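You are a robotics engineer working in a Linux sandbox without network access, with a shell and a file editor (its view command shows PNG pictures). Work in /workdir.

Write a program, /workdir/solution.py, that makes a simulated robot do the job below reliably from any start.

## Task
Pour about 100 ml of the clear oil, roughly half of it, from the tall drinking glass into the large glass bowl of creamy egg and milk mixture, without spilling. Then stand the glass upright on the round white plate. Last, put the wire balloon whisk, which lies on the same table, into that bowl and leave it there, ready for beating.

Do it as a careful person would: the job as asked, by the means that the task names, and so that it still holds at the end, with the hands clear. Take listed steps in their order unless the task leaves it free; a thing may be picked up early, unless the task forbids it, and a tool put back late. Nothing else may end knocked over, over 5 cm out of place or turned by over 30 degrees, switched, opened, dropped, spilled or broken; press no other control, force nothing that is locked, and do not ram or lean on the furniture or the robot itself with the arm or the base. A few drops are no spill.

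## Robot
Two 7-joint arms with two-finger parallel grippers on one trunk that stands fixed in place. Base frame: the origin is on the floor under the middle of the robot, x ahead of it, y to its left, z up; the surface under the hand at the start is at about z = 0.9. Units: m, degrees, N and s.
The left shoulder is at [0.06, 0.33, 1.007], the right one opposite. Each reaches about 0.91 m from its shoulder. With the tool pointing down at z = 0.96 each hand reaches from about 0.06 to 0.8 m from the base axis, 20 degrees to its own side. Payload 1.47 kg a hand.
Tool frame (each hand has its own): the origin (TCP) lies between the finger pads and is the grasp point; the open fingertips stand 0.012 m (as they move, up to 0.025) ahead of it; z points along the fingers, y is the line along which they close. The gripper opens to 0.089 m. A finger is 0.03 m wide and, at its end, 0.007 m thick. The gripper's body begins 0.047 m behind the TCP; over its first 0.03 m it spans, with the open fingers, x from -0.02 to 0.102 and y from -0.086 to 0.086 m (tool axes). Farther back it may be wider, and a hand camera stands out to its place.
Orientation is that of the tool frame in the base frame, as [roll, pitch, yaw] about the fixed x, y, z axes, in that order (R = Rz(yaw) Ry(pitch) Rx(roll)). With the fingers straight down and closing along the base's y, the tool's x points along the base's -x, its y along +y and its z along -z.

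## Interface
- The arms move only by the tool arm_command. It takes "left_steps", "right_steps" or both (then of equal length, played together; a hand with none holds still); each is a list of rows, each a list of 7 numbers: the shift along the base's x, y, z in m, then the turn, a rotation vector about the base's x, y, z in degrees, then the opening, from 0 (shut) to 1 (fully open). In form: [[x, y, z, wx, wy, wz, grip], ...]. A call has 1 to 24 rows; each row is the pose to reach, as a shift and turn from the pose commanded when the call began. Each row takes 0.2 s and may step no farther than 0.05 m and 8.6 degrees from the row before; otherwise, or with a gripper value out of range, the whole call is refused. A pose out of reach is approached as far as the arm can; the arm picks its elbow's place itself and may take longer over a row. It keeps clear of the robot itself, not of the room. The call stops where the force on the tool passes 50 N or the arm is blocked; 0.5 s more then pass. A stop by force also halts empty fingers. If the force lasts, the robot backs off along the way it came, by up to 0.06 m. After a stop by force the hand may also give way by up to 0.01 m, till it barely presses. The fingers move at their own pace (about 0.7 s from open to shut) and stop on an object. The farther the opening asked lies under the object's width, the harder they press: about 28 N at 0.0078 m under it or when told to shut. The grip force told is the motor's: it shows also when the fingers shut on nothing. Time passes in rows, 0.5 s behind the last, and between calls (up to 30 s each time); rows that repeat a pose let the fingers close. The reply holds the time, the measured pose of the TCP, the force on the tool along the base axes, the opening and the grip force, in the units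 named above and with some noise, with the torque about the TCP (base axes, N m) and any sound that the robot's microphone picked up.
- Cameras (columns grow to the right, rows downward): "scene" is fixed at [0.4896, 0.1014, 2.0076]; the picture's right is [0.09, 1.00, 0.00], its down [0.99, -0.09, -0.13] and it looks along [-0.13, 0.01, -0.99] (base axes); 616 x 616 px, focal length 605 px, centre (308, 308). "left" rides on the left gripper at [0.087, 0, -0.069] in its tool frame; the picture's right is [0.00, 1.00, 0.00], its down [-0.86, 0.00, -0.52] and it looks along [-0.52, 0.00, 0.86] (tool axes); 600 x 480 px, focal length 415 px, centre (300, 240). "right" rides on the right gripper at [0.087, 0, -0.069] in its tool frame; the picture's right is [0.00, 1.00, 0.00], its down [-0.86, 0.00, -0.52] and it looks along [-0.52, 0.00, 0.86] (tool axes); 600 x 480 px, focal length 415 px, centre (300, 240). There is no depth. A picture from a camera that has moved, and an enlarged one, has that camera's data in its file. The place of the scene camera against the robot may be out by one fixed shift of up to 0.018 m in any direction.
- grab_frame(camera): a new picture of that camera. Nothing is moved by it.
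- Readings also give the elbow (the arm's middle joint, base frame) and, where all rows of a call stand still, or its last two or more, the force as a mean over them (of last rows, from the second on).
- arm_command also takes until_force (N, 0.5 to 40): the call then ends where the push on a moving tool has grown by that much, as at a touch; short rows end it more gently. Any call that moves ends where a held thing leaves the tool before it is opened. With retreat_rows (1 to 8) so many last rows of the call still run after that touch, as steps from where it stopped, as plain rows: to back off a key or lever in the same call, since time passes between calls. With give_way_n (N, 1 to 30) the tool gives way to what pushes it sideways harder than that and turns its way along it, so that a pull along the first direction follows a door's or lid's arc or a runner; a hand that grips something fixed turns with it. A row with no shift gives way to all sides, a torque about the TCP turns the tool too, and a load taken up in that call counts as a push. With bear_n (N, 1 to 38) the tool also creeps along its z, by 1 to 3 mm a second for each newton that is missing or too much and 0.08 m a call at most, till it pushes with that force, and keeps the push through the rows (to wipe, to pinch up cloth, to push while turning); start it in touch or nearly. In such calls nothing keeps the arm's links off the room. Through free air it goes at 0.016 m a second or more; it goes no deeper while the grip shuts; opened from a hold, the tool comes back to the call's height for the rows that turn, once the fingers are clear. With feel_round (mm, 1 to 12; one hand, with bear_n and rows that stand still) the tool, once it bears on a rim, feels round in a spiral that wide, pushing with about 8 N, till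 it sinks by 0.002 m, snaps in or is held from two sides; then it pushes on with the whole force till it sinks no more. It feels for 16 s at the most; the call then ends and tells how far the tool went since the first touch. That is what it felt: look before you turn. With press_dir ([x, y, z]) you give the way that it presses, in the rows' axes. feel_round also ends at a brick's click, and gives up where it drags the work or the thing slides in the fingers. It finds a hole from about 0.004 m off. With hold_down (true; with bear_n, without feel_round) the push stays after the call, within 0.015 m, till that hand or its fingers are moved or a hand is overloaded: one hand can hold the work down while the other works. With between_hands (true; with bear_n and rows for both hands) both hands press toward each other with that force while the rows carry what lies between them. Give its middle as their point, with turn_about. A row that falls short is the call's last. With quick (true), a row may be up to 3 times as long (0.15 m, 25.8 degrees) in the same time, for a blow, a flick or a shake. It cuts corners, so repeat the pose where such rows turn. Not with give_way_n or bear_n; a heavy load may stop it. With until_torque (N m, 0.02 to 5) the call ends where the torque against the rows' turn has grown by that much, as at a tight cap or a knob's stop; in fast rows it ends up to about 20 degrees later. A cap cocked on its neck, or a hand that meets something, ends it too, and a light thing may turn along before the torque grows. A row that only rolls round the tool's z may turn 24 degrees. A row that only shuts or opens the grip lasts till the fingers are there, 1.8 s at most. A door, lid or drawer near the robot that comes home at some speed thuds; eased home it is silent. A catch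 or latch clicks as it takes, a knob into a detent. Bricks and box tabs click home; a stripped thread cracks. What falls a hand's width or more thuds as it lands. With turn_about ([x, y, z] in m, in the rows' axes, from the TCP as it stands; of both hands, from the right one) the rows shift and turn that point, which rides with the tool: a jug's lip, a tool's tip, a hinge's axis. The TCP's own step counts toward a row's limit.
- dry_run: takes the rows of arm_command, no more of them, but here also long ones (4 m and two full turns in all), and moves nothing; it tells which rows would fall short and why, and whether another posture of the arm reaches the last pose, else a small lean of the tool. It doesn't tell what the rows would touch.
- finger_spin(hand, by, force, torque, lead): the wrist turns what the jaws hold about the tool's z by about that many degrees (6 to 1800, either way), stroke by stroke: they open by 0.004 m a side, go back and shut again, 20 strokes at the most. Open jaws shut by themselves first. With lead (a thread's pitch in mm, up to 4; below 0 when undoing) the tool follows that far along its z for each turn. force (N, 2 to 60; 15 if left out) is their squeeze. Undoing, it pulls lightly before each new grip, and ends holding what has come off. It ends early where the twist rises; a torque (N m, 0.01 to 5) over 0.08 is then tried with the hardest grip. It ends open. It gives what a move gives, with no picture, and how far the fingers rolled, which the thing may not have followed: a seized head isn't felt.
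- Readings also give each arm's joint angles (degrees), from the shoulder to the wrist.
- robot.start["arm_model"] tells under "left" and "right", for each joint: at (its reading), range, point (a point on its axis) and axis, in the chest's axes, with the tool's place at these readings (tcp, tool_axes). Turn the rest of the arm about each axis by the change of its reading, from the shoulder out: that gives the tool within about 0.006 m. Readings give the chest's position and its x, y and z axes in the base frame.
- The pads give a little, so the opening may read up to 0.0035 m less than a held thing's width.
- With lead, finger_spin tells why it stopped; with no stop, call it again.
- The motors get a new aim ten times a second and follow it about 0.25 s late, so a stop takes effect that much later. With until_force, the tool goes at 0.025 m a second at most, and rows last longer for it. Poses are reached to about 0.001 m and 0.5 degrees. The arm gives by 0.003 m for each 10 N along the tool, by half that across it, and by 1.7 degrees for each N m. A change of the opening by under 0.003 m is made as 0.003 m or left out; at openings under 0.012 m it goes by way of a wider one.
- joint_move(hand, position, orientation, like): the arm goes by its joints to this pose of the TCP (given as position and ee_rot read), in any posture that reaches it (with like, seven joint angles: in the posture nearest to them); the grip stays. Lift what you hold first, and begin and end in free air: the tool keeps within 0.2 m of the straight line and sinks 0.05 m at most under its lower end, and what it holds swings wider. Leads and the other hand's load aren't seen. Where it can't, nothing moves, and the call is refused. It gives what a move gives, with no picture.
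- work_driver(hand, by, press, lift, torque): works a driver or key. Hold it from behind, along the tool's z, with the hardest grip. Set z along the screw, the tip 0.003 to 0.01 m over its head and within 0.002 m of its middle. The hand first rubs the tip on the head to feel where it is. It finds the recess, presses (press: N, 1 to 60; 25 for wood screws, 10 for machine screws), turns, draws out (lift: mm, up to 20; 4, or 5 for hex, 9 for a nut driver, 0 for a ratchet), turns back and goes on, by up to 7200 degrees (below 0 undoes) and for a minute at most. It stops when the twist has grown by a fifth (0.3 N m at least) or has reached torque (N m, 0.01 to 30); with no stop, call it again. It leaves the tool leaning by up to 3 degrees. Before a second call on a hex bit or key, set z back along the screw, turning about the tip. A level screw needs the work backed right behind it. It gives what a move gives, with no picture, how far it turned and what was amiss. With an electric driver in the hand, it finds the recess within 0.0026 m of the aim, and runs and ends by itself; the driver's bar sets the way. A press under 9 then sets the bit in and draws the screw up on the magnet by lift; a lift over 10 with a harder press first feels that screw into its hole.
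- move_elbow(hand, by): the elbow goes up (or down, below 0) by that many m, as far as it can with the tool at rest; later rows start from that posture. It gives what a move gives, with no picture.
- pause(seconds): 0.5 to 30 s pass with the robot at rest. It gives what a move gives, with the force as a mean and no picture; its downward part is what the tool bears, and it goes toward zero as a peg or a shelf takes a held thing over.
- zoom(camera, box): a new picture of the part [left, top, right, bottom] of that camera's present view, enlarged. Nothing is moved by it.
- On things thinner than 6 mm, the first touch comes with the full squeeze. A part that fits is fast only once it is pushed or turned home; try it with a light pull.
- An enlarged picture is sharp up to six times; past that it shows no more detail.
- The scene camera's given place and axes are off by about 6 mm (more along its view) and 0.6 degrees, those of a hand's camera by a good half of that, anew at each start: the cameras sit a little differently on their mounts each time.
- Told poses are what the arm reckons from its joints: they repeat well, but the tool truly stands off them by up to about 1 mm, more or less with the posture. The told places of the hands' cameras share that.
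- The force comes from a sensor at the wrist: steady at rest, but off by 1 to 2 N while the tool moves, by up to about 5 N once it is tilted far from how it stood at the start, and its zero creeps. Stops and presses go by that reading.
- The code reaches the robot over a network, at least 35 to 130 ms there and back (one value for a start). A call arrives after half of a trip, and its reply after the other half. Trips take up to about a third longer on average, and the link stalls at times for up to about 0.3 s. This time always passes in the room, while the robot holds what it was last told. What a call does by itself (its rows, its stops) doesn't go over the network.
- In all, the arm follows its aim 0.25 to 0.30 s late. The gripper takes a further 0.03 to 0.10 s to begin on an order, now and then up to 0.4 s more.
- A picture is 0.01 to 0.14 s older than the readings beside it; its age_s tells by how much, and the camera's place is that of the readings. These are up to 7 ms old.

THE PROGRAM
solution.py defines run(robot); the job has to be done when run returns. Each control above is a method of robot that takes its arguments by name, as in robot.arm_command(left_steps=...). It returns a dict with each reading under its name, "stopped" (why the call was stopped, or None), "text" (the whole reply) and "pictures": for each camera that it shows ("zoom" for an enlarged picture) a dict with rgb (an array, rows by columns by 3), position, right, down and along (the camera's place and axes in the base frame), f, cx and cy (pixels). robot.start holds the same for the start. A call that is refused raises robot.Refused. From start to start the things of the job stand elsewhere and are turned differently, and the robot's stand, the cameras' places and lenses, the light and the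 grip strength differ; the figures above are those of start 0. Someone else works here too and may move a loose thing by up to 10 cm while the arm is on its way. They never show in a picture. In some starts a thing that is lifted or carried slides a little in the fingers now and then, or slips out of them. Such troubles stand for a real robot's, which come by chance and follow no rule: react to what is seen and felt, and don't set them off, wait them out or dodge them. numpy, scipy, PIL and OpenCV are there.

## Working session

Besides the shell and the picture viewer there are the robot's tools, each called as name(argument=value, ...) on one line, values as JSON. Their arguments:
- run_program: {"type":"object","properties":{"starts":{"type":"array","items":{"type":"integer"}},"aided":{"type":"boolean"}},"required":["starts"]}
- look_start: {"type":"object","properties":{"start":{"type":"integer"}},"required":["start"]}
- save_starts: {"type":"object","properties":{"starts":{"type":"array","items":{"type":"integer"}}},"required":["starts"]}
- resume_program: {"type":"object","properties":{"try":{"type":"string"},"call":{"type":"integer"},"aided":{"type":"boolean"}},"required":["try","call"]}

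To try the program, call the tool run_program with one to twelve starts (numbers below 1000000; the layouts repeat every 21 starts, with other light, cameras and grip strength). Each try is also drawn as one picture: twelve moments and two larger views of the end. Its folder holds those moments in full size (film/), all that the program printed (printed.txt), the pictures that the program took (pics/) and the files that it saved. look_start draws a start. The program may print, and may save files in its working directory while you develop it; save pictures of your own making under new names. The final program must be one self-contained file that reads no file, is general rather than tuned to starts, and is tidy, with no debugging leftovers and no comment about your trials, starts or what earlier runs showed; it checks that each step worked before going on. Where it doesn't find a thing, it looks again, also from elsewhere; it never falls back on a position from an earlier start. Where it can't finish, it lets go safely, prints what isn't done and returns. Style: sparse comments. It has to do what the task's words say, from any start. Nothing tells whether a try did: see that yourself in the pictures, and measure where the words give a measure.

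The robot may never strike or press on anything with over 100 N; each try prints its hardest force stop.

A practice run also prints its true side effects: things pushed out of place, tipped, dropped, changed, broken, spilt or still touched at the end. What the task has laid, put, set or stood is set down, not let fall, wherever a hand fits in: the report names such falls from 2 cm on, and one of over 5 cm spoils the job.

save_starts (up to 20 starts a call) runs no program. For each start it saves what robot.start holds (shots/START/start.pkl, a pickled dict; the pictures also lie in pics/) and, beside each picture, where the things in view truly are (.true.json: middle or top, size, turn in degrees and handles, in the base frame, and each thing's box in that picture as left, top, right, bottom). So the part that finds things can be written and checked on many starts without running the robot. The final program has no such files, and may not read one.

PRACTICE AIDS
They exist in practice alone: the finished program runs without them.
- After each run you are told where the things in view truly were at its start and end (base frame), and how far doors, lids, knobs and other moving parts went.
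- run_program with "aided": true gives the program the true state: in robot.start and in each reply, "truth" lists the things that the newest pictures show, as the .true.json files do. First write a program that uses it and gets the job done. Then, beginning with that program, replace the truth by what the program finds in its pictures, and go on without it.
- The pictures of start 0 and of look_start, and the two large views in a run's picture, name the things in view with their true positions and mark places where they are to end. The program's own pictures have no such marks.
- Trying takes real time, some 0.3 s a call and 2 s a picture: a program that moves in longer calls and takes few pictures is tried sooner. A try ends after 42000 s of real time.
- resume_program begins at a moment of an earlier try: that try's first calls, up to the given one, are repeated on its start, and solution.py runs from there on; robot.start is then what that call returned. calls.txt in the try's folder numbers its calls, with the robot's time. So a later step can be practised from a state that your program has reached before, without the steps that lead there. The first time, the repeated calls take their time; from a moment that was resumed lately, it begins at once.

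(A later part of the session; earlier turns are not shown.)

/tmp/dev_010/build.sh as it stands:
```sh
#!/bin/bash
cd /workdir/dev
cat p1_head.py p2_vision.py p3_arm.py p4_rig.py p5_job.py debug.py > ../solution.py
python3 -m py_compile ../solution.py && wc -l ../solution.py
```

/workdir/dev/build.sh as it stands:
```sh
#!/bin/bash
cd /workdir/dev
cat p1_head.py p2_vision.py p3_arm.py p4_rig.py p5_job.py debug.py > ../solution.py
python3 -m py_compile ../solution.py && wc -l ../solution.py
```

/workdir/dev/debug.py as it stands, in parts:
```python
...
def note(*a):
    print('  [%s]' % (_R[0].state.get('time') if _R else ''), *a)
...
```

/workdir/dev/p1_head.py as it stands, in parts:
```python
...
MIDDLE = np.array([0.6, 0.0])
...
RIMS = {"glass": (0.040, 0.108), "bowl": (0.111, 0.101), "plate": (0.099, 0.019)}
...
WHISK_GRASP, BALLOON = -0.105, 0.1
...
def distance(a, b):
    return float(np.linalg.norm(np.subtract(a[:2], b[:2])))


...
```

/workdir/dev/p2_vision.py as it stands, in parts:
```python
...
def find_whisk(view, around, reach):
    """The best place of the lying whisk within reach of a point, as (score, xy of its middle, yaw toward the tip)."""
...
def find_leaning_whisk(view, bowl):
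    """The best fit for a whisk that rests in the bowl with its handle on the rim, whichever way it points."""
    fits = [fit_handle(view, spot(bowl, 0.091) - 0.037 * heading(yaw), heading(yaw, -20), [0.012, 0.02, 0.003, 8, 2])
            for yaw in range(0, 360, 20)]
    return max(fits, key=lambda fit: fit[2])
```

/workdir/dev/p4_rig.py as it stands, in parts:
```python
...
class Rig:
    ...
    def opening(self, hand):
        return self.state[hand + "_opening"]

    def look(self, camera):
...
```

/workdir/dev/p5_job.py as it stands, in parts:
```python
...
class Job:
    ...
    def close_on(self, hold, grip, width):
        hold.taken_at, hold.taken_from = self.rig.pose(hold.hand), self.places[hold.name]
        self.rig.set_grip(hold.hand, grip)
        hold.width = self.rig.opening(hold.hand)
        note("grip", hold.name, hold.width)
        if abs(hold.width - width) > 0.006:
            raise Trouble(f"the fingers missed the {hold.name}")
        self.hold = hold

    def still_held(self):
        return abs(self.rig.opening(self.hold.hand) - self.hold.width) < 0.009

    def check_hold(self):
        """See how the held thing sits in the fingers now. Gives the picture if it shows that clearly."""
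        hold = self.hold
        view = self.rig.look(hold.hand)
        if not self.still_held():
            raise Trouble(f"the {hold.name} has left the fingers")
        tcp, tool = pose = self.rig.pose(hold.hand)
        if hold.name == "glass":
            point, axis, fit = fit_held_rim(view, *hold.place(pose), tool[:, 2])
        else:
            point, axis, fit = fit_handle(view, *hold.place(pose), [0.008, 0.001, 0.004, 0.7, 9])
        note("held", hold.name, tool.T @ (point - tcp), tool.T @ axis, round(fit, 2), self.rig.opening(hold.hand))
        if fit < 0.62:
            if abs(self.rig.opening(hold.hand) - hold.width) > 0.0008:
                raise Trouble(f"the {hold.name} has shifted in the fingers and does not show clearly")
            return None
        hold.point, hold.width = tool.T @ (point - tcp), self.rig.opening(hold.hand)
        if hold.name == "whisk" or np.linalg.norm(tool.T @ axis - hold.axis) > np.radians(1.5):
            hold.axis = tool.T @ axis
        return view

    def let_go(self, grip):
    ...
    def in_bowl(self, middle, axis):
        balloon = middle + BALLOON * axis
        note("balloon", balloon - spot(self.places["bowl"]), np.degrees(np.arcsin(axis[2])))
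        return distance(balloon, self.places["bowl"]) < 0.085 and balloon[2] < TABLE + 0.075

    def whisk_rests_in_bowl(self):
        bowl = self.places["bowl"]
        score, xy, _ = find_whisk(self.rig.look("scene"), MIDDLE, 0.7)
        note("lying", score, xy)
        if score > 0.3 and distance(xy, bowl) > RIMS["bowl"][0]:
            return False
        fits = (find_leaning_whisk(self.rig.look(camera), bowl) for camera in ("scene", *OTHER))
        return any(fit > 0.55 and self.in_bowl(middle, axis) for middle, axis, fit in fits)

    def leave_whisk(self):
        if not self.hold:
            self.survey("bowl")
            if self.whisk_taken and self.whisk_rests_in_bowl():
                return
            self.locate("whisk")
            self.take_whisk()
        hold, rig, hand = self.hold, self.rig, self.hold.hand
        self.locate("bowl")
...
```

```bash
cd /workdir/dev; cat p2_vision.py
```

```text
# ---------------------------------------------------------------- seeing

class View:
    def __init__(self, picture, mount=(0.0, 0.0, 0.0, 0.0)):
        self.rgb = np.asarray(picture["rgb"], np.float32)
        self.grey = self.rgb.mean(axis=2)
        told = np.column_stack([picture["right"], picture["down"], picture["along"]])
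        self.place = picture["position"] + told @ mount[:3]
        self.axes = told @ turn(UP, mount[3])
        self.f = picture["f"]
        self.middle = np.array([picture["cx"], picture["cy"]]) - 0.5

    def project(self, points):
        p = (points - self.place) @ self.axes
        return self.middle + self.f * p[..., :2] / np.maximum(p[..., 2:], 1e-3)

    def inside(self, pixels, margin=2):
        size = np.array(self.grey.shape[::-1])
        return ((pixels >= margin) & (pixels < size - 1 - margin)).all(axis=-1)

    def pixel_size(self, point):
        return np.linalg.norm(point - self.place) / self.f


def sample(image, pixels):
    pixels = np.clip(pixels, -9999, 9999).astype(np.float32)
    return cv2.remap(image, pixels[..., 0], pixels[..., 1], cv2.INTER_LINEAR, borderMode=cv2.BORDER_REPLICATE)


def blur(image, sigma):
    return cv2.GaussianBlur(image, (0, 0), sigma)


def correlate(image, kernel):
    return cv2.filter2D(image, -1, kernel.astype(np.float32), borderType=cv2.BORDER_CONSTANT)


class TopView:
    """A picture redrawn as seen from above on one level; rows run along x, columns along y.

    even and odd hold the direction of its edges (or thin lines) with the angle doubled, so that light
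    and dark ones count alike; busy tells, from 0 to 1, how strongly neighbouring ones agree.
    """

    def __init__(self, view, centre, half, finest, slope=(0.0, 0.0), lines=False):
        self.step = max(finest, 0.7 * view.pixel_size(centre))
        ticks = np.arange(-int(half / self.step), int(half / self.step) + 1) * self.step
        self.xy = np.stack(np.meshgrid(ticks + centre[0], ticks + centre[1], indexing="ij"), axis=-1)
        pixels = view.project(np.dstack([self.xy, centre[2] + (self.xy - centre[:2]) @ slope]))
        self.valid = view.inside(pixels, 4).astype(np.float32)
        self.rgb = sample(blur(view.rgb, max(0.6, 0.6 * self.step / view.pixel_size(centre))), pixels)
        self.grey = self.rgb.mean(axis=2)
        if lines:
            xx, yy, xy = (cv2.Sobel(blur(self.grey, 0.7), -1, *order) / 4 for order in ((0, 2), (2, 0), (1, 1)))
            field = (xx - yy + 2j * xy) * np.sign(xx + yy)
            field *= np.abs(field)
        else:
            field = ((cv2.Scharr(self.grey, -1, 0, 1) + 1j * cv2.Scharr(self.grey, -1, 1, 0)) / 32) ** 2
        grain = max(0.25, np.median(np.abs(field)[self.valid > 0])) if self.valid.any() else 1.0
        field *= self.valid / (np.abs(field) + 9 * grain)
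        self.even, self.odd = field.real.astype(np.float32), field.imag.astype(np.float32)
        self.busy = np.hypot(blur(self.even, 2.5), blur(self.odd, 2.5))

    def pool(self, step):
        size = tuple(int(n * self.step / max(step, self.step)) for n in self.grey.shape)
        self.step *= self.grey.shape[0] / size[0]
        for name in ("xy", "valid", "rgb", "grey", "even", "odd", "busy"):
            setattr(self, name, cv2.resize(getattr(self, name), size, interpolation=cv2.INTER_AREA))
        return self

    def offsets(self, reach):
        ticks = np.arange(-int(reach / self.step) - 1, int(reach / self.step) + 2) * self.step
        return np.meshgrid(ticks, ticks, indexing="ij")

    def mean(self, image, weight):
        return correlate(image * self.valid, weight) / np.maximum(correlate(self.valid, weight), 1e-3)

    def edges(self, weight, normal):
        """How well the edges under weight lie across the angles normal."""
        weight = weight / weight.sum()
        return correlate(self.even, weight * np.cos(2 * normal)) + correlate(self.odd, weight * np.sin(2 * normal))

    def ring(self, radius, width):
        x, y = self.offsets(radius + 3 * width + 3 * self.step)
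        return self.edges(np.exp(-0.5 * ((np.hypot(x, y) - radius) / max(width, self.step)) ** 2), np.arctan2(y, x))

    def between(self, image, inner, outer):
        r = np.hypot(*self.offsets(outer))
        return self.mean(image, ((r >= inner) & (r <= outer)).astype(float))

    def chroma(self):
        return (self.rgb[..., 0] - self.rgb[..., 2]) / (self.rgb[..., 0] + self.rgb[..., 2] + 20)

    def peaks(self, score, count, apart):
        score, found = score.copy(), []
        for _ in range(count):
            at = np.unravel_index(score.argmax(), score.shape)
            found.append((float(score[at]), self.xy[at]))
            score[np.linalg.norm(self.xy - self.xy[at], axis=-1) < apart] = -1
        return found


def ramp(value, low, high):
    return np.clip((value - low) / (high - low), 0, 1)


def find_round(view, name, around, reach):
    """The best place of a round thing within reach of a point, as (score, xy).
    In a narrow search its rim alone counts, so that it may be partly hidden."""
    radius, height = RIMS[name]
    fine = name == "glass"
    top = TopView(view, spot(around, height), reach + radius + 0.02, 0.0007 if fine else 0.0015)
    score = top.ring(radius, 0.001 if fine else 0.0018)
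    if name == "bowl" and reach > NARROW:
        score *= 0.3 + 0.7 * ramp(top.between(top.chroma(), 0, radius), 0.06, 0.11)
    if name == "plate" and reach > NARROW:
        inner, outer = (top.between(top.grey, a * radius, b * radius) for a, b in ((0.8, 0.95), (1.04, 1.12)))
        score *= ramp(inner / (outer + 1), 1.05, 1.25)
        score *= 1 - 0.8 * ramp(top.between(np.hypot(top.even, top.odd), 0, 0.9 * radius), 0.15, 0.3)
    score[(np.linalg.norm(top.xy - around[:2], axis=-1) > reach) | (top.xy[..., 0] < NEAR_EDGE)] = -1
    return top.peaks(score, 1, radius)[0]


def find_vessels(view):
    """Every round rim over the table, as (xy, radius)."""
    top = TopView(view, spot(MIDDLE, VESSEL_HEIGHT), 0.6, 0.0025)
    rims = [(score, xy, radius) for radius in np.arange(0.04, 0.14, 0.0025)
            for score, xy in top.peaks(top.ring(radius, 0.001), 3, radius)]
    found = []
    for score, xy, radius in sorted(rims, key=lambda rim: -rim[0]):
        clear = score > (0.4 if xy[0] - radius > 2 * NEAR_EDGE else 0.55)  # The robot's round foot shows near the edge.
        if clear and xy[0] - radius > NEAR_EDGE and all(distance(xy, at) > max(r, radius) for at, r in found):
            found.append((xy, radius))
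    return found


def whisk_score(top, yaw):
    x, y = top.offsets(0.165)
    c, s, _ = heading(yaw)
    along, side = c * x + s * y, c * y - s * x
    radius = np.interp(along, WHISK_ALONG, WHISK_RADIUS)
    widening = (np.interp(along + 0.005, WHISK_ALONG, WHISK_RADIUS) - np.interp(along - 0.005, WHISK_ALONG, WHISK_RADIUS)) / 0.01
    normal = np.radians(yaw + 90) + np.arctan(widening * side / np.maximum(radius, 0.005))
    gap = np.abs(side) - radius
    handle = (along > -0.138) & (along < -0.02) & (gap < 0.001)
    wires = (along > -0.01) & (along < 0.12) & (gap < 0.001)
    around = (np.abs(along) < 0.13) & (gap > 0.005) & (gap < 0.025)
    beyond = (np.abs(np.abs(along) - 0.152) < 0.009) & (np.abs(side) < 0.015)
    grip, left, right, past = (np.maximum(top.edges(part * 1.0, normal), 0) for part in
                               (handle, wires & (side > 0.003), wires & (side < -0.003), beyond))
    score = grip ** 0.3 * (left * right) ** 0.35 - 0.8 * past - correlate(top.busy, 0.7 * around / around.sum())
    return score * (1 - ramp(correlate(top.chroma(), handle / handle.sum()), 0.12, 0.2))


def find_whisk(view, around, reach):
    """The best place of the lying whisk within reach of a point, as (score, xy of its middle, yaw toward the tip)."""
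    def best(centre, reach, step, yaws, slope):
        top = TopView(view, spot(centre, WHISK_HEIGHT), reach + 0.17, 0.0008, slope, lines=True).pool(step)
        near = (np.linalg.norm(top.xy - centre[:2], axis=-1) <= reach) & (top.xy[..., 0] > NEAR_EDGE)
        scores = np.array([np.where(near, whisk_score(top, yaw), -1) for yaw in yaws])
        k, *at = np.unravel_index(scores.argmax(), scores.shape)
        return float(scores.max()), top.xy[tuple(at)], yaws[k]

    _, xy, yaw = best(around, reach, 0.005, np.arange(0, 360, 8), np.zeros(2))
    return best(xy, 0.025, 0.0015, yaw + np.arange(-6, 6.1, 1.5), np.tan(np.radians(WHISK_SLOPE)) * heading(yaw)[:2])


def across(view, points, ahead, aside):
    """An outline in the picture: its pixels, its normals (toward aside) and how far aside lies along them."""
    pixels = view.project(points)
    normal = unit(view.project(points + 1e-4 * unit(ahead)) - pixels)[:, ::-1] * [1, -1]
    width = ((view.project(points + aside) - pixels) * normal).sum(axis=1, keepdims=True)
    return pixels, normal * np.where(width < 0, -1, 1), np.abs(width)


def snap(view, model, start, spread, reaches, respond):
    """Fit the outline model(x) to the picture's edges. Gives x and the share of the outline that fits."""
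    image = blur(view.grey, 0.8)
    x = np.array(start, float)
    for reach in reaches:
        pixels, normal, width = across(view, *model(x))
        steps = np.arange(-reach, reach + 0.1, 0.5)

        def slope(offset):
            at = pixels[:, None] + normal[:, None] * (steps + offset)[..., None]
            return sample(image, at + normal[:, None] / 2) - sample(image, at - normal[:, None] / 2)

        def misses(x):
            return ((view.project(model(x)[0]) - target) * normal).sum(axis=1)[used]

        strength = respond(slope, width)
        target = pixels + normal * steps[strength.argmax(axis=1), None]
        shown = view.inside(pixels)
        used = shown & (strength.max(axis=1) > 2.5)
        x = least_squares(lambda x: np.r_[misses(x), (x - start) / spread], x, x_scale=spread,
                          loss="cauchy", f_scale=max(1.0, reach / 6)).x
    return x, (np.abs(misses(x)) < 1.5).sum() / max(shown.sum(), len(shown) / 3)


def finger_outline():
    """Straight edges of the open fingers in the tool frame: points, directions and outward sides."""
    edges = [((0.016, 0.0475, 0.0098), (0.016, 0.0505, 0.0098), (0, 0, 1)),
             ((0.011, 0.0444, 0.0108), (-0.010, 0.0444, 0.0108), (0, 0, 1)),
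             ((-0.0143, 0.0444, 0.006), (-0.0143, 0.0444, -0.008), (0, -1, 0)),
             ((0.016, 0.0514, 0.009), (0.016, 0.0514, -0.001), (0, 1, 0))]
    parts = (np.vstack([np.linspace(a, b, 12) for a, b, _ in edges]),
             np.repeat([np.subtract(b, a) for a, b, _ in edges], 12, axis=0),
             np.repeat([side for _, _, side in edges], 12, axis=0) * 1e-4)
    return [np.vstack([p, p * [1, -1, 1]]) for p in parts]


def camera_mount(view, tcp, axes):
    """A hand camera's shift and roll off its told pose, judged by the open fingers, and the share that fits."""
    points, ahead, aside = (p @ axes.T for p in finger_outline())
    seen = (tcp + points - view.place) @ view.axes

    def model(x):
        return view.place + (seen - x[:3]) @ turn(UP, x[3]) @ view.axes.T, ahead, aside

    return snap(view, model, np.zeros(4), np.array([0.003, 0.003, 0.004, 0.6]), (36, 24, 12, 6, 3),
                lambda slope, width: slope(0))


def fit_rim(view, centre, axis, lean):
    """The glass's rim near a guess: its centre, its axis (free by about lean degrees) and the share that fits."""
    a = unit(np.cross(axis, [0.0, 1.0, 0.1]))
    b = np.cross(axis, a)
    spokes = circle(0, axis, 1)

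    def leaning(x):
        return Rotation.from_rotvec(np.radians(x[3] * a + x[4] * b)).as_matrix()

    def model(x):
        out = spokes @ leaning(x).T
        return centre + x[:3] + RIMS["glass"][0] * out, np.cross(leaning(x) @ axis, out), 0.001 * out

    def band(slope, width):
        return 2 * np.sqrt(np.abs(slope(-width) * slope(width))) + 0.3 * (slope(width) - slope(-width))

    spread = np.array([0.01, 0.01, 0.01, lean, lean])
    x, share = max((snap(view, model, np.zeros(5), spread, (40, 24, 12, 6, 3)[skip:], band) for skip in range(4)),
                   key=lambda fit: fit[1])
    return centre + x[:3], leaning(x) @ axis, share


def fit_held_rim(view, centre, axis, ahead):
    """As fit_rim, for a glass that may have slid along its axis or along the fingers."""
    best = centre, axis, 0.0
    for forward, down in product((0, 0.012, -0.012), (0, 0.01, 0.02, -0.01, 0.03, 0.04)):
        fit = fit_rim(view, centre + forward * ahead - down * axis, axis, 5.0)
        if fit[2] > best[2] and fit[1] @ axis > 0.9:
            best = fit
        if best[2] > 0.75:
            break
    return best


def oil_depth(view, centre, least):
    """How far the oil's surface lies below the rim of the upright glass, or None where it doesn't show."""
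    image = blur(view.grey, 0.7)
    depths = np.arange(least, 0.085, 0.0005)
    spokes = circle(0, UP, 1, 180)
    rings = (centre - depths[:, None, None] * UP + inner_radius(depths)[:, None, None] * spokes).reshape(-1, 3)
    spokes = np.tile(spokes, (len(depths), 1))
    scores = []
    for dx, dy in product((-0.001, -0.0005, 0, 0.0005, 0.001), repeat=2):
        pixels, normal, _ = across(view, rings + [dx, dy, 0], np.cross(UP, spokes), 0.001 * spokes)
        pixels, normal = pixels.reshape(len(depths), -1, 2), normal.reshape(len(depths), -1, 2)
        far, out, on, within, deep = (sample(image, pixels + k * normal) for k in (1.5, 1, 0, -1, -1.5))
        strength = np.abs(out - within) + np.abs(2 * on - far - deep)
        shown = view.inside(pixels)
        strength /= strength + 2 * np.median(strength[shown]) + 1
        scores.append((strength * shown).sum(axis=1) / np.maximum(shown.sum(axis=1), 40))
    scores = np.max(scores, axis=0)
    scores -= np.median(scores)
    weights = np.maximum(scores - scores.max() / 2, 0) * (np.abs(depths - depths[scores.argmax()]) < 0.004)
    note("oil_depth", np.average(depths, weights=weights).round(4), depths[scores.argmax()].round(4), scores.max().round(2))
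    return np.average(depths, weights=weights) if scores.max() > 0.1 else None


def fit_handle(view, middle, axis, spread):
    """The whisk by its handle, near a guess: its middle, its axis and how clearly the outline shows, from 0 to 1.
    spread tells how far it may be off along, aside and up (m), and in yaw and pitch (degrees)."""
    aside = unit(np.cross(UP, axis))
    frame = np.array([axis, aside, np.cross(axis, aside)])
    along, arc = np.linspace(HANDLE_ALONG[0], HANDLE_ALONG[-1], 30), np.radians(np.linspace(45, 135, 7))
    radius = np.interp(along, HANDLE_ALONG, HANDLE_RADIUS)
    sides = np.vstack([np.column_stack([along, sign * radius, 0 * along]) for sign in (1, -1)])
    ends = np.vstack([np.column_stack([along[i] + 0 * arc, radius[i] * np.cos(arc), radius[i] * np.sin(arc)]) for i in (0, -1)])
    du, dv = unit(view.project(middle - 0.02 * axis) - view.project(middle - 0.12 * axis))
    random = np.random.default_rng(0)
    tried = random.normal(0, spread, (6000, 5))
    for sigma in (3.0, 2.2, 1.6, 1.2, 0.9, 0.9):
        image = blur(view.rgb, sigma)
        gu, gv = (cv2.Scharr(image, -1, *order) * sigma / 32 for order in ((1, 0), (0, 1)))
        lengthwise, crosswise = np.abs(gu * du + gv * dv).max(axis=2), np.abs(gu * dv - gv * du).max(axis=2)
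        axes = unit(axis + np.radians(tried[:, 3:]) @ frame[1:])
        middles = middle + tried[:, :3] @ frame + WHISK_GRASP * (axis - axes)
        wide = unit(np.cross(view.place - middles, axes))
        frames = np.stack([axes, wide, np.cross(axes, wide)], axis=1)
        clear = 0
        for outline, edge, weight in ((sides, crosswise - lengthwise, 0.7), (ends, lengthwise - crosswise, 0.3)):
            pixels = view.project(middles[:, None] + outline @ frames)
            strength = np.maximum(sample(edge, pixels), 0)
            clear += weight * np.where(view.inside(pixels), strength / (strength + 1.5), 0.4).mean(axis=1)
        best = np.argsort(0.01 * ((tried / spread) ** 2).sum(axis=1) - clear)[:60]
        found = middles[best[:10]].mean(axis=0), unit(axes[best[:10]].mean(axis=0)), clear[best[0]]
        tried = np.repeat(tried[best], 50, axis=0)
        tried += random.multivariate_normal(np.zeros(5), 0.3 * np.cov(tried.T), len(tried))
    return found


def find_leaning_whisk(view, bowl):
    """The best fit for a whisk that rests in the bowl with its handle on the rim, whichever way it points."""
    fits = [fit_handle(view, spot(bowl, 0.091) - 0.037 * heading(yaw), heading(yaw, -20), [0.012, 0.02, 0.003, 8, 2])
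            for yaw in range(0, 360, 20)]
    return max(fits, key=lambda fit: fit[2])
```

```bash
cd /workdir/dev; cat p3_arm.py; cat p4_rig.py; cat debug.py; cat sum.sh
```

```text
# ---------------------------------------------------------------- planning

# Balls (x, y, z, radius) that stand for the hand, in the tool frame.
HAND = np.array([(0, 0.047, 0, 0.015), (0, -0.047, 0, 0.015), (0, 0.066, -0.07, 0.022), (0, -0.066, -0.07, 0.022),
                 (0, 0, -0.09, 0.04), (-0.035, 0, -0.095, 0.022), (0.087, 0, -0.085, 0.03),
                 (0, 0, -0.15, 0.045), (0, 0, -0.2, 0.045), (0, 0, -0.25, 0.05)])
# Postures from which the search for an arm's first pose sets out.
SEEDS = np.array([(20, -10, 0, 110, 0, 100, -130), (20, -10, 0, 110, 0, 100, 130), (20, -10, 0, 110, 0, 100, 0),
                  (0, -10, 5, 140, 100, 60, -130), (0, -10, 5, 140, -100, 60, 130),
                  (0, -10, 5, 140, -80, -60, 50), (0, -10, 5, 140, 80, -60, -50)], float)


def facing(yaw, pitch):
    """Tool axes with the fingers toward yaw and pitch degrees below level, the camera on top."""
    return turn(UP, yaw) @ turn([0, 1, 0], pitch) @ np.array([[0, 0, 1], [0, -1, 0], [1, 0, 0]])


def swing(start, goal):
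    """The least turn that takes one direction to another."""
    normal = np.cross(start, goal)
    return turn(normal, np.degrees(np.arctan2(np.linalg.norm(normal), start @ goal)))


def twist(start, goal):
    return Rotation.from_matrix(goal @ np.swapaxes(start, -1, -2)).as_rotvec()


class Arm:
    """An arm's kinematics, for many postures at once."""

    def __init__(self, start, hand):
        model = start["arm_model"][hand]
        chest, axes = np.array(start["chest position"]), np.array(start["chest axes"])
        self.at, self.range = np.array(model["at"]), np.array(model["range"])
        self.points, self.axes = chest + np.array(model["point"]) @ axes, unit(np.array(model["axis"]) @ axes)
        self.tcp, self.tool = chest + np.array(model["tcp"]) @ axes, (np.array(model["tool_axes"]) @ axes).T

    def forward(self, joints):
        """The tool's places and axes, and each joint's point and axis."""
        rotation, shift = np.tile(np.eye(3), (len(joints), 1, 1)), np.zeros((len(joints), 3))
        points, axes = [], []
        for point, axis, angle in zip(self.points, self.axes, np.radians(joints - self.at).T):
            points.append(rotation @ point + shift)
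            axes.append(rotation @ axis)
            rotation = rotation @ Rotation.from_rotvec(angle[:, None] * axis).as_matrix()
            shift = points[-1] - rotation @ point
        return rotation @ self.tcp + shift, rotation @ self.tool, np.stack(points, 1), np.stack(axes, 1)

    def follow(self, joints, place, tool, rounds):
        """Step toward the poses by the least joint motion, as the arm itself does."""
        for _ in range(rounds):
            tcp, now, points, axes = self.forward(joints)
            miss = np.hstack([place - tcp, 0.3 * twist(now, tool)])
            jacobian = np.dstack([np.cross(axes, tcp[:, None] - points), 0.3 * axes])
            square = np.swapaxes(jacobian, 1, 2) @ jacobian + 1e-5 * np.eye(6)
            step = np.degrees(jacobian @ np.linalg.solve(square, miss[..., None]))[..., 0]
            step *= np.minimum(1, 20 / (np.abs(step).max(axis=1, keepdims=True) + 1e-9))
            joints = np.clip(joints + step, *self.range.T)
        return joints, np.linalg.norm(miss, axis=1), np.sqrt(np.linalg.eigvalsh(square)[:, 0])

    def room(self, joints, obstacles):
        """The least gap between the hand or forearm and the table or upright cylinders (x, y, radius, top)."""
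        tcp, tool, points, _ = self.forward(joints)
        forearm = [points[:, 3] + share * (points[:, 5] - points[:, 3]) for share in (0, 0.33, 0.66, 1)]
        balls = np.hstack([tcp[:, None] + HAND[:, :3] @ np.swapaxes(tool, 1, 2), np.stack(forearm, 1)])
        beside = np.linalg.norm(balls[:, :, None, :2] - obstacles[:, :2], axis=-1) - obstacles[:, 2]
        above = balls[..., 2:] - obstacles[:, 3]
        gaps = np.minimum(np.hypot(np.maximum(beside, 0), np.maximum(above, 0)).min(axis=2), balls[..., 2] - TABLE)
        return (gaps - np.r_[HAND[:, 3], np.full(4, 0.06)]).min(axis=1)

    def plan(self, joints, stages, obstacles, jump=False):
        """Choose one route (a list of poses) from each stage, so that the arm keeps away from its limits,
        from stretched or folded postures and from obstacles. With jump, the first pose may be taken in any posture.
        Gives the workable choices, the best first, as (cost, first posture, route numbers)."""
        now = np.array([joints], float)
        joints = first = np.vstack([now, SEEDS]) if jump else now
        cost, chosen = np.zeros(len(joints)), np.zeros((len(joints), 0), int)
        for routes in stages:
            old, new = np.divmod(np.arange(len(joints) * len(routes)), len(routes))
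            joints, first, cost, chosen = joints[old], first[old], cost[old], np.column_stack([chosen[old], new])
            least = np.full((4, len(joints)), np.inf)
            for poses in zip(*routes):
                place, tool = (np.array(part)[new] for part in zip(*poses))
                if jump:
                    joints = first = self.follow(joints, place, tool, 25)[0]
                    cost, jump = cost + np.linalg.norm(first - now, axis=1) / 1000, False
                tcp, axes = self.forward(joints)[:2]
                spin = twist(axes, tool)
                count = int(max(np.linalg.norm(place - tcp, axis=1).max() / 0.05, np.linalg.norm(spin, axis=1).max() / 0.25)) + 1
                for share in np.arange(1, count + 1) / count:
                    before = joints
                    joints, miss, ease = self.follow(joints, tcp + share * (place - tcp),
                                                     Rotation.from_rotvec(share * spin).as_matrix() @ axes, 3)
                    cost = cost + np.linalg.norm(joints - before, axis=1) / 500
                    slack = np.minimum(joints - self.range[:, 0], self.range[:, 1] - joints).min(axis=1)
                    least = np.minimum(least, [(slack - 4) / 6, (ease - 0.01) / 0.015, self.room(joints, obstacles) / 0.01,
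                                               np.where(miss < 0.004, np.inf, 0)])
            cost = cost + (1 / np.maximum(least, 1e-9)).sum(axis=0)
            keep = [i for i in np.argsort(cost)[:60] if cost[i] < 20]
            if not keep:
                return []
            joints, first, cost, chosen = joints[keep], first[keep], cost[keep], chosen[keep]
        return list(zip(cost, first, chosen))


@dataclass
class Hold:
    """A held thing in the tool frame: the glass's rim or the whisk's middle, and the thing's axis."""
    name: str
    hand: str
    point: np.ndarray
    axis: np.ndarray
    width: float = 0.0
    taken_at: tuple = None
    taken_from: np.ndarray = None

    def pose(self, point, tool):
        return point - tool @ self.point, tool

    def place(self, pose):
        return pose[0] + pose[1] @ self.point, pose[1] @ self.axis


def park_routes(hand, start):
    """To the parking place, with the camera looking over the table: directly, or rolling either way round."""
    parked = PARKING[hand], facing(-20 * np.sign(PARKING[hand][1]), 25)
    direct = Rotation.from_rotvec(twist(start[1], parked[1]) / 2).as_matrix() @ start[1]
    return [[((start[0] + parked[0]) / 2 + [0.03, 0, 0], tool), parked] for tool in (direct, facing(90, 70), facing(-90, 70))]


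def glass_hold(hand):
    tool = facing(0, GLASS_PITCH)
    return Hold("glass", hand, tool.T @ [0.005, 0, 0.043], tool.T @ UP)


def upright(hold, rim, yaw):
    """The pose that has the held glass upright with its rim at that point."""
    tool = facing(yaw, GLASS_PITCH)
    return hold.pose(rim, swing(tool @ hold.axis, UP) @ tool)


def pouring(hold, bowl, yaw, side, tilt):
    """The pose that has the held glass tilted to one side, its lip over the bowl's middle and all just above the rim."""
    tip = turn(heading(yaw), side * tilt)
    out = side * np.cross(heading(yaw), UP)
    tcp, tool = hold.pose(-tip @ out * RIMS["glass"][0], tip @ upright(hold, UP, yaw)[1])
    foot = tip @ (-GLASS_HEIGHT * UP - 0.006 * out)
    lowest = min(0, foot[2], tcp[2] + (HAND[:, :3] @ tool[2] - HAND[:, 3]).min())
    return tcp + spot(bowl, RIMS["bowl"][1] + 0.018 - lowest), tool


def glass_approach(hand, rim, yaw):
    """From above and behind the glass to the grasp."""
    return [upright(glass_hold(hand), rim - back * heading(yaw) + up * UP, yaw)
            for back, up in ((0.13, 0.2), (0.13, 0.09), (0.12, 0), (0.06, 0), (0, 0))]


def carried(hold, xy, yaw, rise=0.0):
    return upright(hold, spot(xy, CARRY_HEIGHT + GLASS_HEIGHT + rise), yaw)


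def pour_route(hold, bowl, yaw, side):
    tilts = [pouring(hold, bowl, yaw, side, tilt) for tilt in (0, 35, 72, 35, 0)]
    over = carried(hold, hold.place(tilts[0])[0], yaw)
    return [over, *tilts, over]


def stand_route(hold, xy, yaw):
    """Down onto the plate, back from the glass and up."""
    rim = spot(xy, PLATE_FLOOR + GLASS_HEIGHT)
    return [carried(hold, xy, yaw)] + [upright(hold, rim - back * heading(yaw) + up * UP, yaw)
                                       for back, up in ((0, 0), (0.1, 0.01), (0.1, 0.2))]


def overlook(xy, yaw, height):
    """The pose that has the hand's camera looking straight down on a place."""
    return spot(xy, height - 0.1) - 0.04 * heading(yaw), facing(yaw, 59)


def whisk_approach(middle, yaw, pitch):
    """From a view of the whole whisk down to the end of its handle."""
    grasp = spot(middle, 0.03) + WHISK_GRASP * heading(yaw)
    return [overlook(middle, yaw, 0.36)] + [(grasp + up * UP, facing(yaw, pitch)) for up in (0.13, 0.05, 0)]


def whisk_hold(hand, middle, yaw, pose):
    return Hold("whisk", hand, pose[1].T @ (spot(middle, WHISK_HEIGHT) - pose[0]), pose[1].T @ heading(yaw, WHISK_SLOPE))


def leaning(hold, bowl, yaw, height):
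    """The pose that has the whisk slanting as it rests in the bowl, with its balloon so high over the table."""
    axis = heading(yaw, -WHISK_LEAN)
    tool = swing(facing(yaw, 80) @ hold.axis, axis) @ facing(yaw, 80)
    return hold.pose(spot(bowl, height) + 0.037 * heading(yaw) - BALLOON * axis, tool)


def whisk_route(hold, bowl, yaw):
    over, rest = leaning(hold, bowl, yaw, 0.17), leaning(hold, bowl, yaw, BALLOON_REST)
    return [over, rest, (rest[0] - 0.09 * rest[1][:, 2], rest[1])]


# ---------------------------------------------------------------- the robot

class Trouble(Exception):
    """A step didn't go as it should."""


class Refusal(Trouble):
    """The robot refused a call; nothing has moved."""


class Rig:
    def __init__(self, robot):
        self.robot = robot
        self.state = dict(robot.start)
        self.arms = {hand: Arm(robot.start, hand) for hand in OTHER}
        self.grip = dict.fromkeys(OTHER, 1.0)
        self.mounts = {camera: np.zeros(4) for camera in ("scene", *OTHER)}
        self.mount_fit = dict.fromkeys(OTHER, 0.4)

    def call(self, control, **arguments):
        try:
            reply = getattr(self.robot, control)(**arguments)
        except self.robot.Refused as refusal:
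            raise Refusal(f"{control} was refused: {refusal}") from None
        self.state.update(reply)
        return reply

    def pose(self, hand):
        return (np.array(self.state[hand + "_position"]),
                Rotation.from_euler("xyz", self.state[hand + "_ee_rot"], degrees=True).as_matrix())

    def joints(self, hand):
        return self.state[hand + "_joint angles"]

    def opening(self, hand):
        return self.state[hand + "_opening"]

    def look(self, camera):
        picture = self.call("grab_frame", camera=camera)["pictures"][camera]
        if camera != "scene" and self.mount_fit[camera] < 0.9 and self.opening(camera) > JAW - 0.0005:
            mount, share = camera_mount(View(picture), *self.pose(camera))
            note("mount", camera, mount, share)
            if share > self.mount_fit[camera]:
                self.mounts[camera], self.mount_fit[camera] = mount, share
        return View(picture, self.mounts[camera])

    def drive(self, hand, poses, step, rate, **options):
        """Go straight from pose to pose by rows of at most step m and rate degrees. Gives why it stopped, if it did."""
        path = [self.pose(hand)]
        for place, tool in poses:
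            start, axes = path[-1]
            spin = twist(axes, tool)
            count = int(max(np.linalg.norm(place - start) / step, np.degrees(np.linalg.norm(spin)) / rate)) + 1
            path += [(start + share * (place - start), Rotation.from_rotvec(share * spin).as_matrix() @ axes)
                     for share in np.arange(1, count + 1) / count]
        for at in range(0, len(path) - 1, 24):
            start, axes = path[at]
            rows = [np.r_[place - start, np.degrees(twist(axes, tool)), self.grip[hand]].tolist()
                    for place, tool in path[at + 1:at + 25]]
            stopped = self.call("arm_command", **{hand + "_steps": rows}, **options)["stopped"]
            if stopped:
                return stopped
        return None

    def move(self, hand, *poses, step=0.03, rate=5.0):
        stopped = self.drive(hand, poses, step, rate)
        if stopped:
            raise Trouble(stopped)
        place, tool = self.pose(hand)
        note("at", hand, place, self.joints(hand), "miss", place - poses[-1][0], np.degrees(twist(tool, poses[-1][1])))
        if np.linalg.norm(place - poses[-1][0]) > 0.008 or np.linalg.norm(twist(tool, poses[-1][1])) > 0.05:
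            raise Trouble(f"the {hand} hand fell short of its aim")

    def lower(self, hand, depth, force):
        """Go down till the tool touches. Gives whether it did."""
        place, tool = self.pose(hand)
        stopped = self.drive(hand, [(place - depth * UP, tool)], 0.0025, 1.0, until_force=force)
        note("lower", stopped, self.pose(hand)[0], self.state[hand + "_ft_force"])
        return bool(stopped)

    def try_jump(self, hand, pose, posture):
        """Go to a pose by the joints. Gives whether the robot accepted that."""
        angles = Rotation.from_matrix(pose[1]).as_euler("xyz", degrees=True)
        try:
            stopped = self.call("joint_move", hand=hand, position=pose[0].tolist(), orientation=angles.tolist(),
                                like=[float(angle) for angle in posture])["stopped"]
        except Refusal as refusal:
            note("REFUSED", refusal)
            return False
        note("jump", hand, self.joints(hand), np.round(posture))
        if stopped:
            raise Trouble(stopped)
        return True

    def set_grip(self, hand, grip):
        self.grip[hand] = grip
        self.call("arm_command", **{hand + "_steps": [[0, 0, 0, 0, 0, 0, grip]] * 4})


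np.set_printoptions(precision=4, suppress=True, linewidth=220)
_R = []
_N = {'drinking glass': 'glass', 'large glass mixing bowl': 'bowl', 'side plate': 'plate', 'balloon whisk': 'whisk'}
_T = {}
def note(*a):
    print('  [%s]' % (_R[0].state.get('time') if _R else ''), *a)
_call = Rig.call
def _logged(self, control, **k):
    _R[:] = [self]
    r = _call(self, control, **k)
    for t in r.get('truth') or []:
        n = _N.get(t['name'])
        if n:
            c = np.array(t['centre'])
            if n not in _T or np.linalg.norm(c - _T[n]) > 0.004:
                _T[n] = c
                note('      TRUE', n, c, {k: v for k, v in t.items() if k in ('yaw', 'tilt', 'turn', 'yaw_deg', 'tilt_deg')})
    return r
Rig.call = _logged
WEIGH = 6
def weigh(job, what):
    if not WEIGH:
        return
    h = job.hold.hand; out = []
    for i in range(WEIGH):
        r = job.rig.call('arm_command', **{h + '_steps': [[0, 0, 0.002, 0, 0, 0, job.rig.grip[h]]] + [[0] * 6 + [job.rig.grip[h]]] * 4})
        out.append(r[h + '_mean force'][2])
    note('WEIGHT', what, np.mean(out).round(3), (np.std(out) / len(out) ** .5).round(3))
def snapshot(job):
    for c in ('scene', 'left', 'right'):
        job.rig.look(c)
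def stood(job, hand, stands):
    view = job.rig.look(hand)
    rim, axis, share = fit_rim(view, stands, UP, 3.0)
    note("stood", rim, axis, share, "FINAL", oil_volume(job.depth or 0) - oil_volume(oil_depth(view, rim, 0.012) or 0))
#!/bin/bash
for d in /workdir/runs/$1_start*; do echo "== $d"; grep -h "${2:-Trouble\|FULL\|FINAL\|WEIGHT\|Done\|Not done\|vessels\|shifts\|enter\|REFUSED\|balloon\|rests\|Error}" $d/printed.txt | cut -c1-220; done
```

```bash
cd /workdir/dev; python3 - <<'E'
import re
p='p5_job.py'; s=open(p).read()
old='''        hold.point, hold.width = tool.T @ (point - tcp), self.rig.opening(hold.hand)
        if hold.name == "whisk" or np.linalg.norm(tool.T @ axis - hold.axis) > np.radians(1.5):
            hold.axis = tool.T @ axis
        return view
'''
new='''        hold.width = self.rig.opening(hold.hand)
        turned = np.degrees(np.linalg.norm(tool.T @ axis - hold.axis)) > (1.5 if hold.name == "glass" else 12)
        if turned:
            hold.axis = tool.T @ axis
        if hold.name == "whisk":
            point += WHISK_GRASP * (axis - tool @ hold.axis)
        hold.point = tool.T @ (point - tcp)
        return view
'''
assert old in s
s=s.replace(old,new)
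open(p,'w').write(s)
E
grep -h "held whisk\|balloon\|rests\|TRUE whisk" /workdir/runs/012_start19*/printed.txt /workdir/runs/012_start15*/printed.txt /workdir/runs/012_start13*/printed.txt | cut -c1-200; ls /workdir/runs | tail -30
```

```text
  [5.5]       TRUE whisk [0.501 0.43  0.922] {'yaw': 0.0, 'tilt': 5}
  [167.4]       TRUE whisk [0.501 0.43  1.07 ] {'yaw': 0.0, 'tilt': 5}
  [167.4] held whisk [0.0922 0.0003 0.0478] [0.9518 0.0051 0.3066] 0.72 0.0208
  [171.3]       TRUE whisk [0.601 0.161 1.113] {'yaw': -15.0, 'tilt': 23}
  [171.3] held whisk [ 0.0895 -0.0012  0.0603] [ 0.9165 -0.0055  0.3999] 0.68 0.0208
  [173.5]       TRUE whisk [0.602 0.16  1.065] {'yaw': -15.0, 'tilt': 17}
  [173.5] held whisk [ 0.087  -0.0013  0.0707] [ 0.8703 -0.008   0.4925] 0.66 0.0208
  [175.4]       TRUE whisk [0.601 0.159 1.038] {'yaw': -16.0, 'tilt': 11}
  [178.6]       TRUE whisk [0.602 0.159 1.008] {'yaw': -16.0, 'tilt': 11}
  [178.6] held whisk [ 0.0869 -0.0024  0.078 ] [ 0.8413 -0.0171  0.5402] 0.68 0.0208
  [178.6] balloon [ 0.0341 -0.0074  0.0302] -27.305023310960763
  [180.9]       TRUE whisk [0.613 0.157 0.991] {'yaw': -17.0, 'tilt': 20}
  [182.9] rests [0.6055 0.16   0.9712] 0.6
  [188.7] balloon [ 0.0432 -0.0152  0.0386] -18.973140300067893
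  [5.6]       TRUE whisk [0.501 0.43  0.922] {'yaw': 0.0, 'tilt': 5}
  [170.3]       TRUE whisk [0.501 0.429 1.072] {'yaw': 0.0, 'tilt': 5}
  [170.3] held whisk [0.0978 0.0003 0.0355] [0.9851 0.0012 0.1718] 0.77 0.0209
  [174.3]       TRUE whisk [0.597 0.163 1.111] {'yaw': -15.0, 'tilt': 24}
  [174.3] held whisk [0.0972 0.0004 0.0426] [0.9719 0.0034 0.2354] 0.77 0.0209
  [176.7]       TRUE whisk [0.598 0.162 1.06 ] {'yaw': -15.0, 'tilt': 20}
  [176.7] held whisk [0.097  0.0001 0.053 ] [0.9426 0.0005 0.334 ] 0.71 0.0209
  [178.7]       TRUE whisk [0.599 0.162 1.032] {'yaw': -15.0, 'tilt': 14}
  [182.0]       TRUE whisk [0.599 0.162 1.002] {'yaw': -15.0, 'tilt': 14}
  [182.0] held whisk [ 0.0968 -0.0004  0.0535] [ 0.9446 -0.0055  0.3281] 0.74 0.0209
  [182.0] balloon [ 0.0362 -0.0082  0.0431] -23.55151151890086
  [184.2]       TRUE whisk [0.612 0.16  0.99 ] {'yaw': -15.0, 'tilt': 20}
  [186.1] rests [0.6013 0.1632 0.9752] 0.68
  [192.3] balloon [ 0.0427 -0.0103  0.0419] -19.495956457490088
  [5.5]       TRUE whisk [0.451 0.43  0.922] {'yaw': 0.0, 'tilt': 5}
  [167.9]       TRUE whisk [0.451 0.43  1.072] {'yaw': 0.0, 'tilt': 5}
  [167.9] held whisk [ 0.0975 -0.0002  0.033 ] [0.9878 0.0012 0.1558] 0.79 0.0208
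  [171.3]       TRUE whisk [0.55  0.176 1.106] {'yaw': -30.0, 'tilt': 28}
  [171.3] held whisk [ 0.0958 -0.0008  0.0479] [ 0.9558 -0.0046  0.2939] 0.7 0.0208
  [173.5]       TRUE whisk [0.551 0.172 1.059] {'yaw': -30.0, 'tilt': 20}
  [173.5] held whisk [ 0.0949 -0.0007  0.0485] [ 0.9535 -0.0041  0.3014] 0.67 0.0208
  [175.3]       TRUE whisk [0.552 0.172 1.024] {'yaw': -30.0, 'tilt': 19}
  [178.9]       TRUE whisk [0.552 0.172 0.995] {'yaw': -30.0, 'tilt': 19}
  [178.9] held whisk [ 0.0955 -0.0011  0.0489] [ 0.9519 -0.0055  0.3065] 0.66 0.0208
  [178.9] balloon [ 0.0333 -0.0178  0.0445] -23.94715914418245
  [180.9]       TRUE whisk [0.565 0.164 0.991] {'yaw': -30.0, 'tilt': 20}
  [182.7] rests [0.557  0.1691 0.9752] 0.66
  [189.0] balloon [ 0.0415 -0.0236  0.0417] -19.575274287518837
003_start0
004_start0
005_start0
006_start0
007_start0
008_start0
009_start0
009_start7
010_start1
010_start2
010_start3
010_start4
010_start5
010_start6
011_start1
011_start10
011_start11
011_start12
011_start8
011_start9
012_start13
012_start14
012_start15
012_start16
012_start17
012_start18
012_start19
012_start20
```

```bash
cd /workdir/dev; python3 - <<'E'
p='p5_job.py'; s=open(p).read()
old=s[s.index("    def whisk_rests_in_bowl(self):"):s.index("    def leave_whisk(self):")]
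new='''    def whisk_rests_in_bowl(self):
        bowl, view = self.places["bowl"], self.rig.look("scene")
        score, xy, _ = find_whisk(view, MIDDLE, 0.7)
        note("lying", score, xy)
        if score > 0.3 and distance(xy, bowl) > RIMS["bowl"][0]:
            return False
        middle, axis, fit = find_leaning_whisk(view, bowl)
        note("leaning", middle, axis, fit)
        return fit > 0.5 and self.in_bowl(middle, axis)

'''
s=s.replace(old,new)
open(p,'w').write(s)
E
./build.sh; cat /workdir/runs/011_start9/printed.txt | grep -v " at \| mount " | cut -c1-200 | tail -90
```

```text
1269 ../solution.py
  [119.0] TILT 64.59999999999982
  [120.4]       TRUE glass [0.6   0.108 1.129] {'yaw': -79.0, 'tilt': 0}
  [122.0] held glass [ 0.0519  0.0004 -0.0026] [ 0.9855 -0.001  -0.1694] 0.8 0.0732
  [122.0] oil_depth 0.0675 0.0672 0.3
  [123.4]       TRUE glass [0.6   0.108 1.109] {'yaw': -78.0, 'tilt': 0}
  [125.0] held glass [ 0.0521  0.0006 -0.0027] [ 0.9855 -0.0004 -0.17  ] 0.86 0.0732
  [125.0] oil_depth 0.0666 0.0672 0.3
  [126.4]       TRUE glass [0.6   0.109 1.089] {'yaw': -79.0, 'tilt': 0}
  [128.0] held glass [ 0.052   0.0005 -0.0028] [ 0.9853 -0.0004 -0.1709] 0.85 0.0732
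  [128.0] oil_depth 0.0658 0.0657 0.26
  [128.0] FULL 212.44770187169513 POURED 105.27337285455502
Poured about 105 ml of 212 ml.
  [128.0] spot plate 0.71 [ 0.4275 -0.21  ] 0.0 0.14
  [128.0] held glass [ 0.052   0.0005 -0.0028] [ 0.9853 -0.0002 -0.1709] 0.88 0.0732
  [128.0] best 3.5935688545773785 -60
  [133.1]       TRUE glass [ 0.427 -0.209  1.09 ] {'yaw': -139.0, 'tilt': 0}
  [133.1] spot plate 0.41 [ 0.4275 -0.21  ] 0.0 0.14
  [133.1] held glass [ 0.0518  0.0011 -0.0024] [ 0.9853 -0.0027 -0.1708] 0.8 0.0732
  [135.5]       TRUE glass [ 0.428 -0.209  1.   ] {'yaw': -139.0, 'tilt': 0}
  [135.5] spot plate 0.58 [ 0.4275 -0.21  ] 0.0 0.14
  [135.5] held glass [ 0.0518  0.0014 -0.0025] [ 0.9838 -0.0011 -0.1791] 0.74 0.0732
  [141.6]       TRUE glass [ 0.428 -0.208  0.972] {'yaw': -138.0, 'tilt': 0}
  [143.6]       TRUE glass [ 0.429 -0.208  0.96 ] {'yaw': -139.0, 'tilt': 0}
  [143.6] lower stopped in row 7 (right hand): the force on the tool changed by as much as was asked; the commanded pose now lies on the row's line, as far along as the tool got [ 0.4256 -0.2036  0.96
  [143.6] held glass [ 0.0518  0.0015 -0.0023] [ 0.985  -0.003  -0.1723] 0.82 0.0732
  [143.6] stands [ 0.4277 -0.2099  1.0138] [0.0017 0.003  1.    ]
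  [147.9] oil_depth 0.0677 0.067 0.16
  [147.9] stood [ 0.4283 -0.2121  1.0133] [-0.0063  0.0203  0.9998] 0.725 FINAL 108.84294064676048
  [150.8] park right [(np.float64(1.09), array([2])), (np.float64(1.1), array([0])), (np.float64(1.4), array([1]))]
  [157.8] parked right [ 0.3003 -0.3298  1.2786] [67.0, -95.3, -10.4, 141.4, -50.1, 76.4, 28.0]
  [157.8] spot plate 0.87 [ 0.4275 -0.21  ] 0.0 0.14
  [157.8] spot glass 0.72 [ 0.4252 -0.2138] 0.0 0.14
  [157.8] spot whisk 0.45 [0.448  0.4262] 0.0 0.14
  [157.8] spot bowl 0.86 [0.597  0.1485] 0.0 0.14
  [162.9] jump left [7.1, -47.4, -17.7, 133.3, -9.5, 61.9, -6.6] [  8. -48. -18. 134. -10.  62.  -6.]
  [162.9] enter whisk left 2.293653708031117 75
  [162.9] spot whisk 0.49 [0.4505 0.4286] 0.0 0.14
  [162.9] handle [0.45   0.4304 0.9216] 0.41407398811036616 0.68
  [166.9] handle [0.4517 0.4299 0.9227] 0.24992155821724374 0.67
  [168.9] handle [0.4513 0.4296 0.9216] -0.06403666294718273 0.69
  [171.6] handle [0.451  0.4301 0.922 ] 0.1301266144890996 0.65
  [174.0] grip whisk 0.0207
Trouble: stopped in row 5 (left hand): the held thing left the tool; the commanded pose is now the measured one.
  [179.3] park left [(np.float64(0.51), array([0])), (np.float64(0.83), array([2])), (np.float64(0.94), array([1]))]
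  [181.5] parked left [0.2997 0.3301 1.2797] [13.9, -83.6, -12.0, 144.9, 1.8, 54.6, -14.8]
  [181.5] spot whisk 0.46 [0.4476 0.4266] 0.0 0.14
  [181.5] spot bowl 0.85 [0.597 0.147] 0.0 0.14
  [186.3] jump left [6.7, -47.5, -17.6, 133.5, -9.2, 61.8, -6.7] [  8. -48. -18. 134. -10.  62.  -6.]
  [186.3] enter whisk left 2.282935132960261 75
  [186.3] spot whisk 0.5 [0.4486 0.4291] 1.5 0.14
  [186.3] handle [0.4483 0.4308 0.9216] 0.8503311855816751 0.71
  [190.2] handle [0.4494 0.4306 0.9211] 0.8022869651804481 0.69
  [192.3] handle [0.4498 0.4302 0.9215] 0.41196308730890313 0.69
  [194.9] handle [0.4497 0.4302 0.9219] 0.3481972448591497 0.67
  [197.6] grip whisk 0.0207
  [199.2]       TRUE whisk [0.444 0.441 0.923] {'yaw': 4.0, 'tilt': 29}
Trouble: stopped in row 6 (left hand): the held thing left the tool; the commanded pose is now the measured one.
  [203.0] park left [(np.float64(0.51), array([0])), (np.float64(0.83), array([2])), (np.float64(0.94), array([1]))]
  [205.3] parked left [0.3    0.3297 1.2799] [14.0, -83.3, -11.8, 144.7, 1.8, 54.7, -15.0]
  [205.3] spot whisk 0.51 [0.4416 0.4418] 5.0 0.14
  [205.3] spot bowl 0.85 [0.597 0.147] 5.0 0.14
  [210.2] jump left [29.0, -55.8, -28.5, 132.7, -30.8, 68.6, 13.9] [ 28. -55. -28. 133. -30.  68.  13.]
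  [210.2] enter whisk left 2.307779480317131 75
  [210.2] spot whisk 0.49 [0.4431 0.4443] 5.0 0.14
  [210.2] handle [0.4435 0.4441 0.9218] 4.76333433186476 0.69
  [213.9] handle [0.4437 0.4451 0.9214] 5.321881950859327 0.69
  [216.1] handle [0.4439 0.4448 0.9208] 5.15257075688353 0.67
  [218.7] handle [0.4447 0.444  0.9222] 4.63325059310657 0.68
  [221.1]       TRUE whisk [0.444 0.445 0.922] {'yaw': 5.0, 'tilt': 36}
  [221.1] grip whisk 0.0213
  [223.3]       TRUE whisk [0.444 0.444 1.072] {'yaw': 5.0, 'tilt': 36}
  [223.3] spot bowl 0.85 [0.597  0.1485] 4.63325059310657 0.14
  [223.3] held whisk [0.0997 0.0004 0.0372] [0.9855 0.0043 0.1697] 0.78 0.0213
  [223.3] best 0.9466338499285751 -15
  [227.1]       TRUE whisk [0.545 0.163 1.111] {'yaw': -15.0, 'tilt': 42}
  [227.1] spot bowl 0.37 [0.5955 0.1455] 4.63325059310657 0.14
  [227.1] held whisk [0.1016 0.0006 0.0408] [0.9781 0.0031 0.2083] 0.72 0.0207
  [229.7]       TRUE whisk [0.541 0.16  1.053] {'yaw': -15.0, 'tilt': 42}
  [229.7] held whisk [0.0993 0.0004 0.0403] [0.9767 0.0029 0.2147] 0.63 0.0207
  [231.7]       TRUE whisk [0.544 0.159 1.016] {'yaw': -15.0, 'tilt': 41}
  [234.6]       TRUE whisk [0.544 0.158 0.994] {'yaw': -15.0, 'tilt': 41}
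  [234.6] lower stopped in row 11 (left hand): the force on the tool changed by as much as was asked; the commanded pose now lies on the row's line, as far along as the tool got [0.4573 0.1824 1.0507]
  [234.6] held whisk [ 0.0983 -0.0007  0.0508] [ 0.9583 -0.0054  0.2858] 0.65 0.0207
  [234.6] balloon [ 0.0302 -0.0071  0.0336] -28.30868371534734
  [237.1]       TRUE whisk [0.564 0.156 0.991] {'yaw': -15.0, 'tilt': 33}
  [239.1] rests [0.5464 0.1627 0.9685] 0.69
  [240.3] park left [(np.float64(0.8), array([0])), (np.float64(0.86), array([2])), (np.float64(1.24), array([1]))]
  [243.6] parked left [0.3002 0.3301 1.2801] [34.6, -88.0, -14.2, 143.9, -22.0, 58.1, 4.9]
  [245.6] balloon [ 0.0422 -0.006   0.0351] -19.562400833102693
Done.
```

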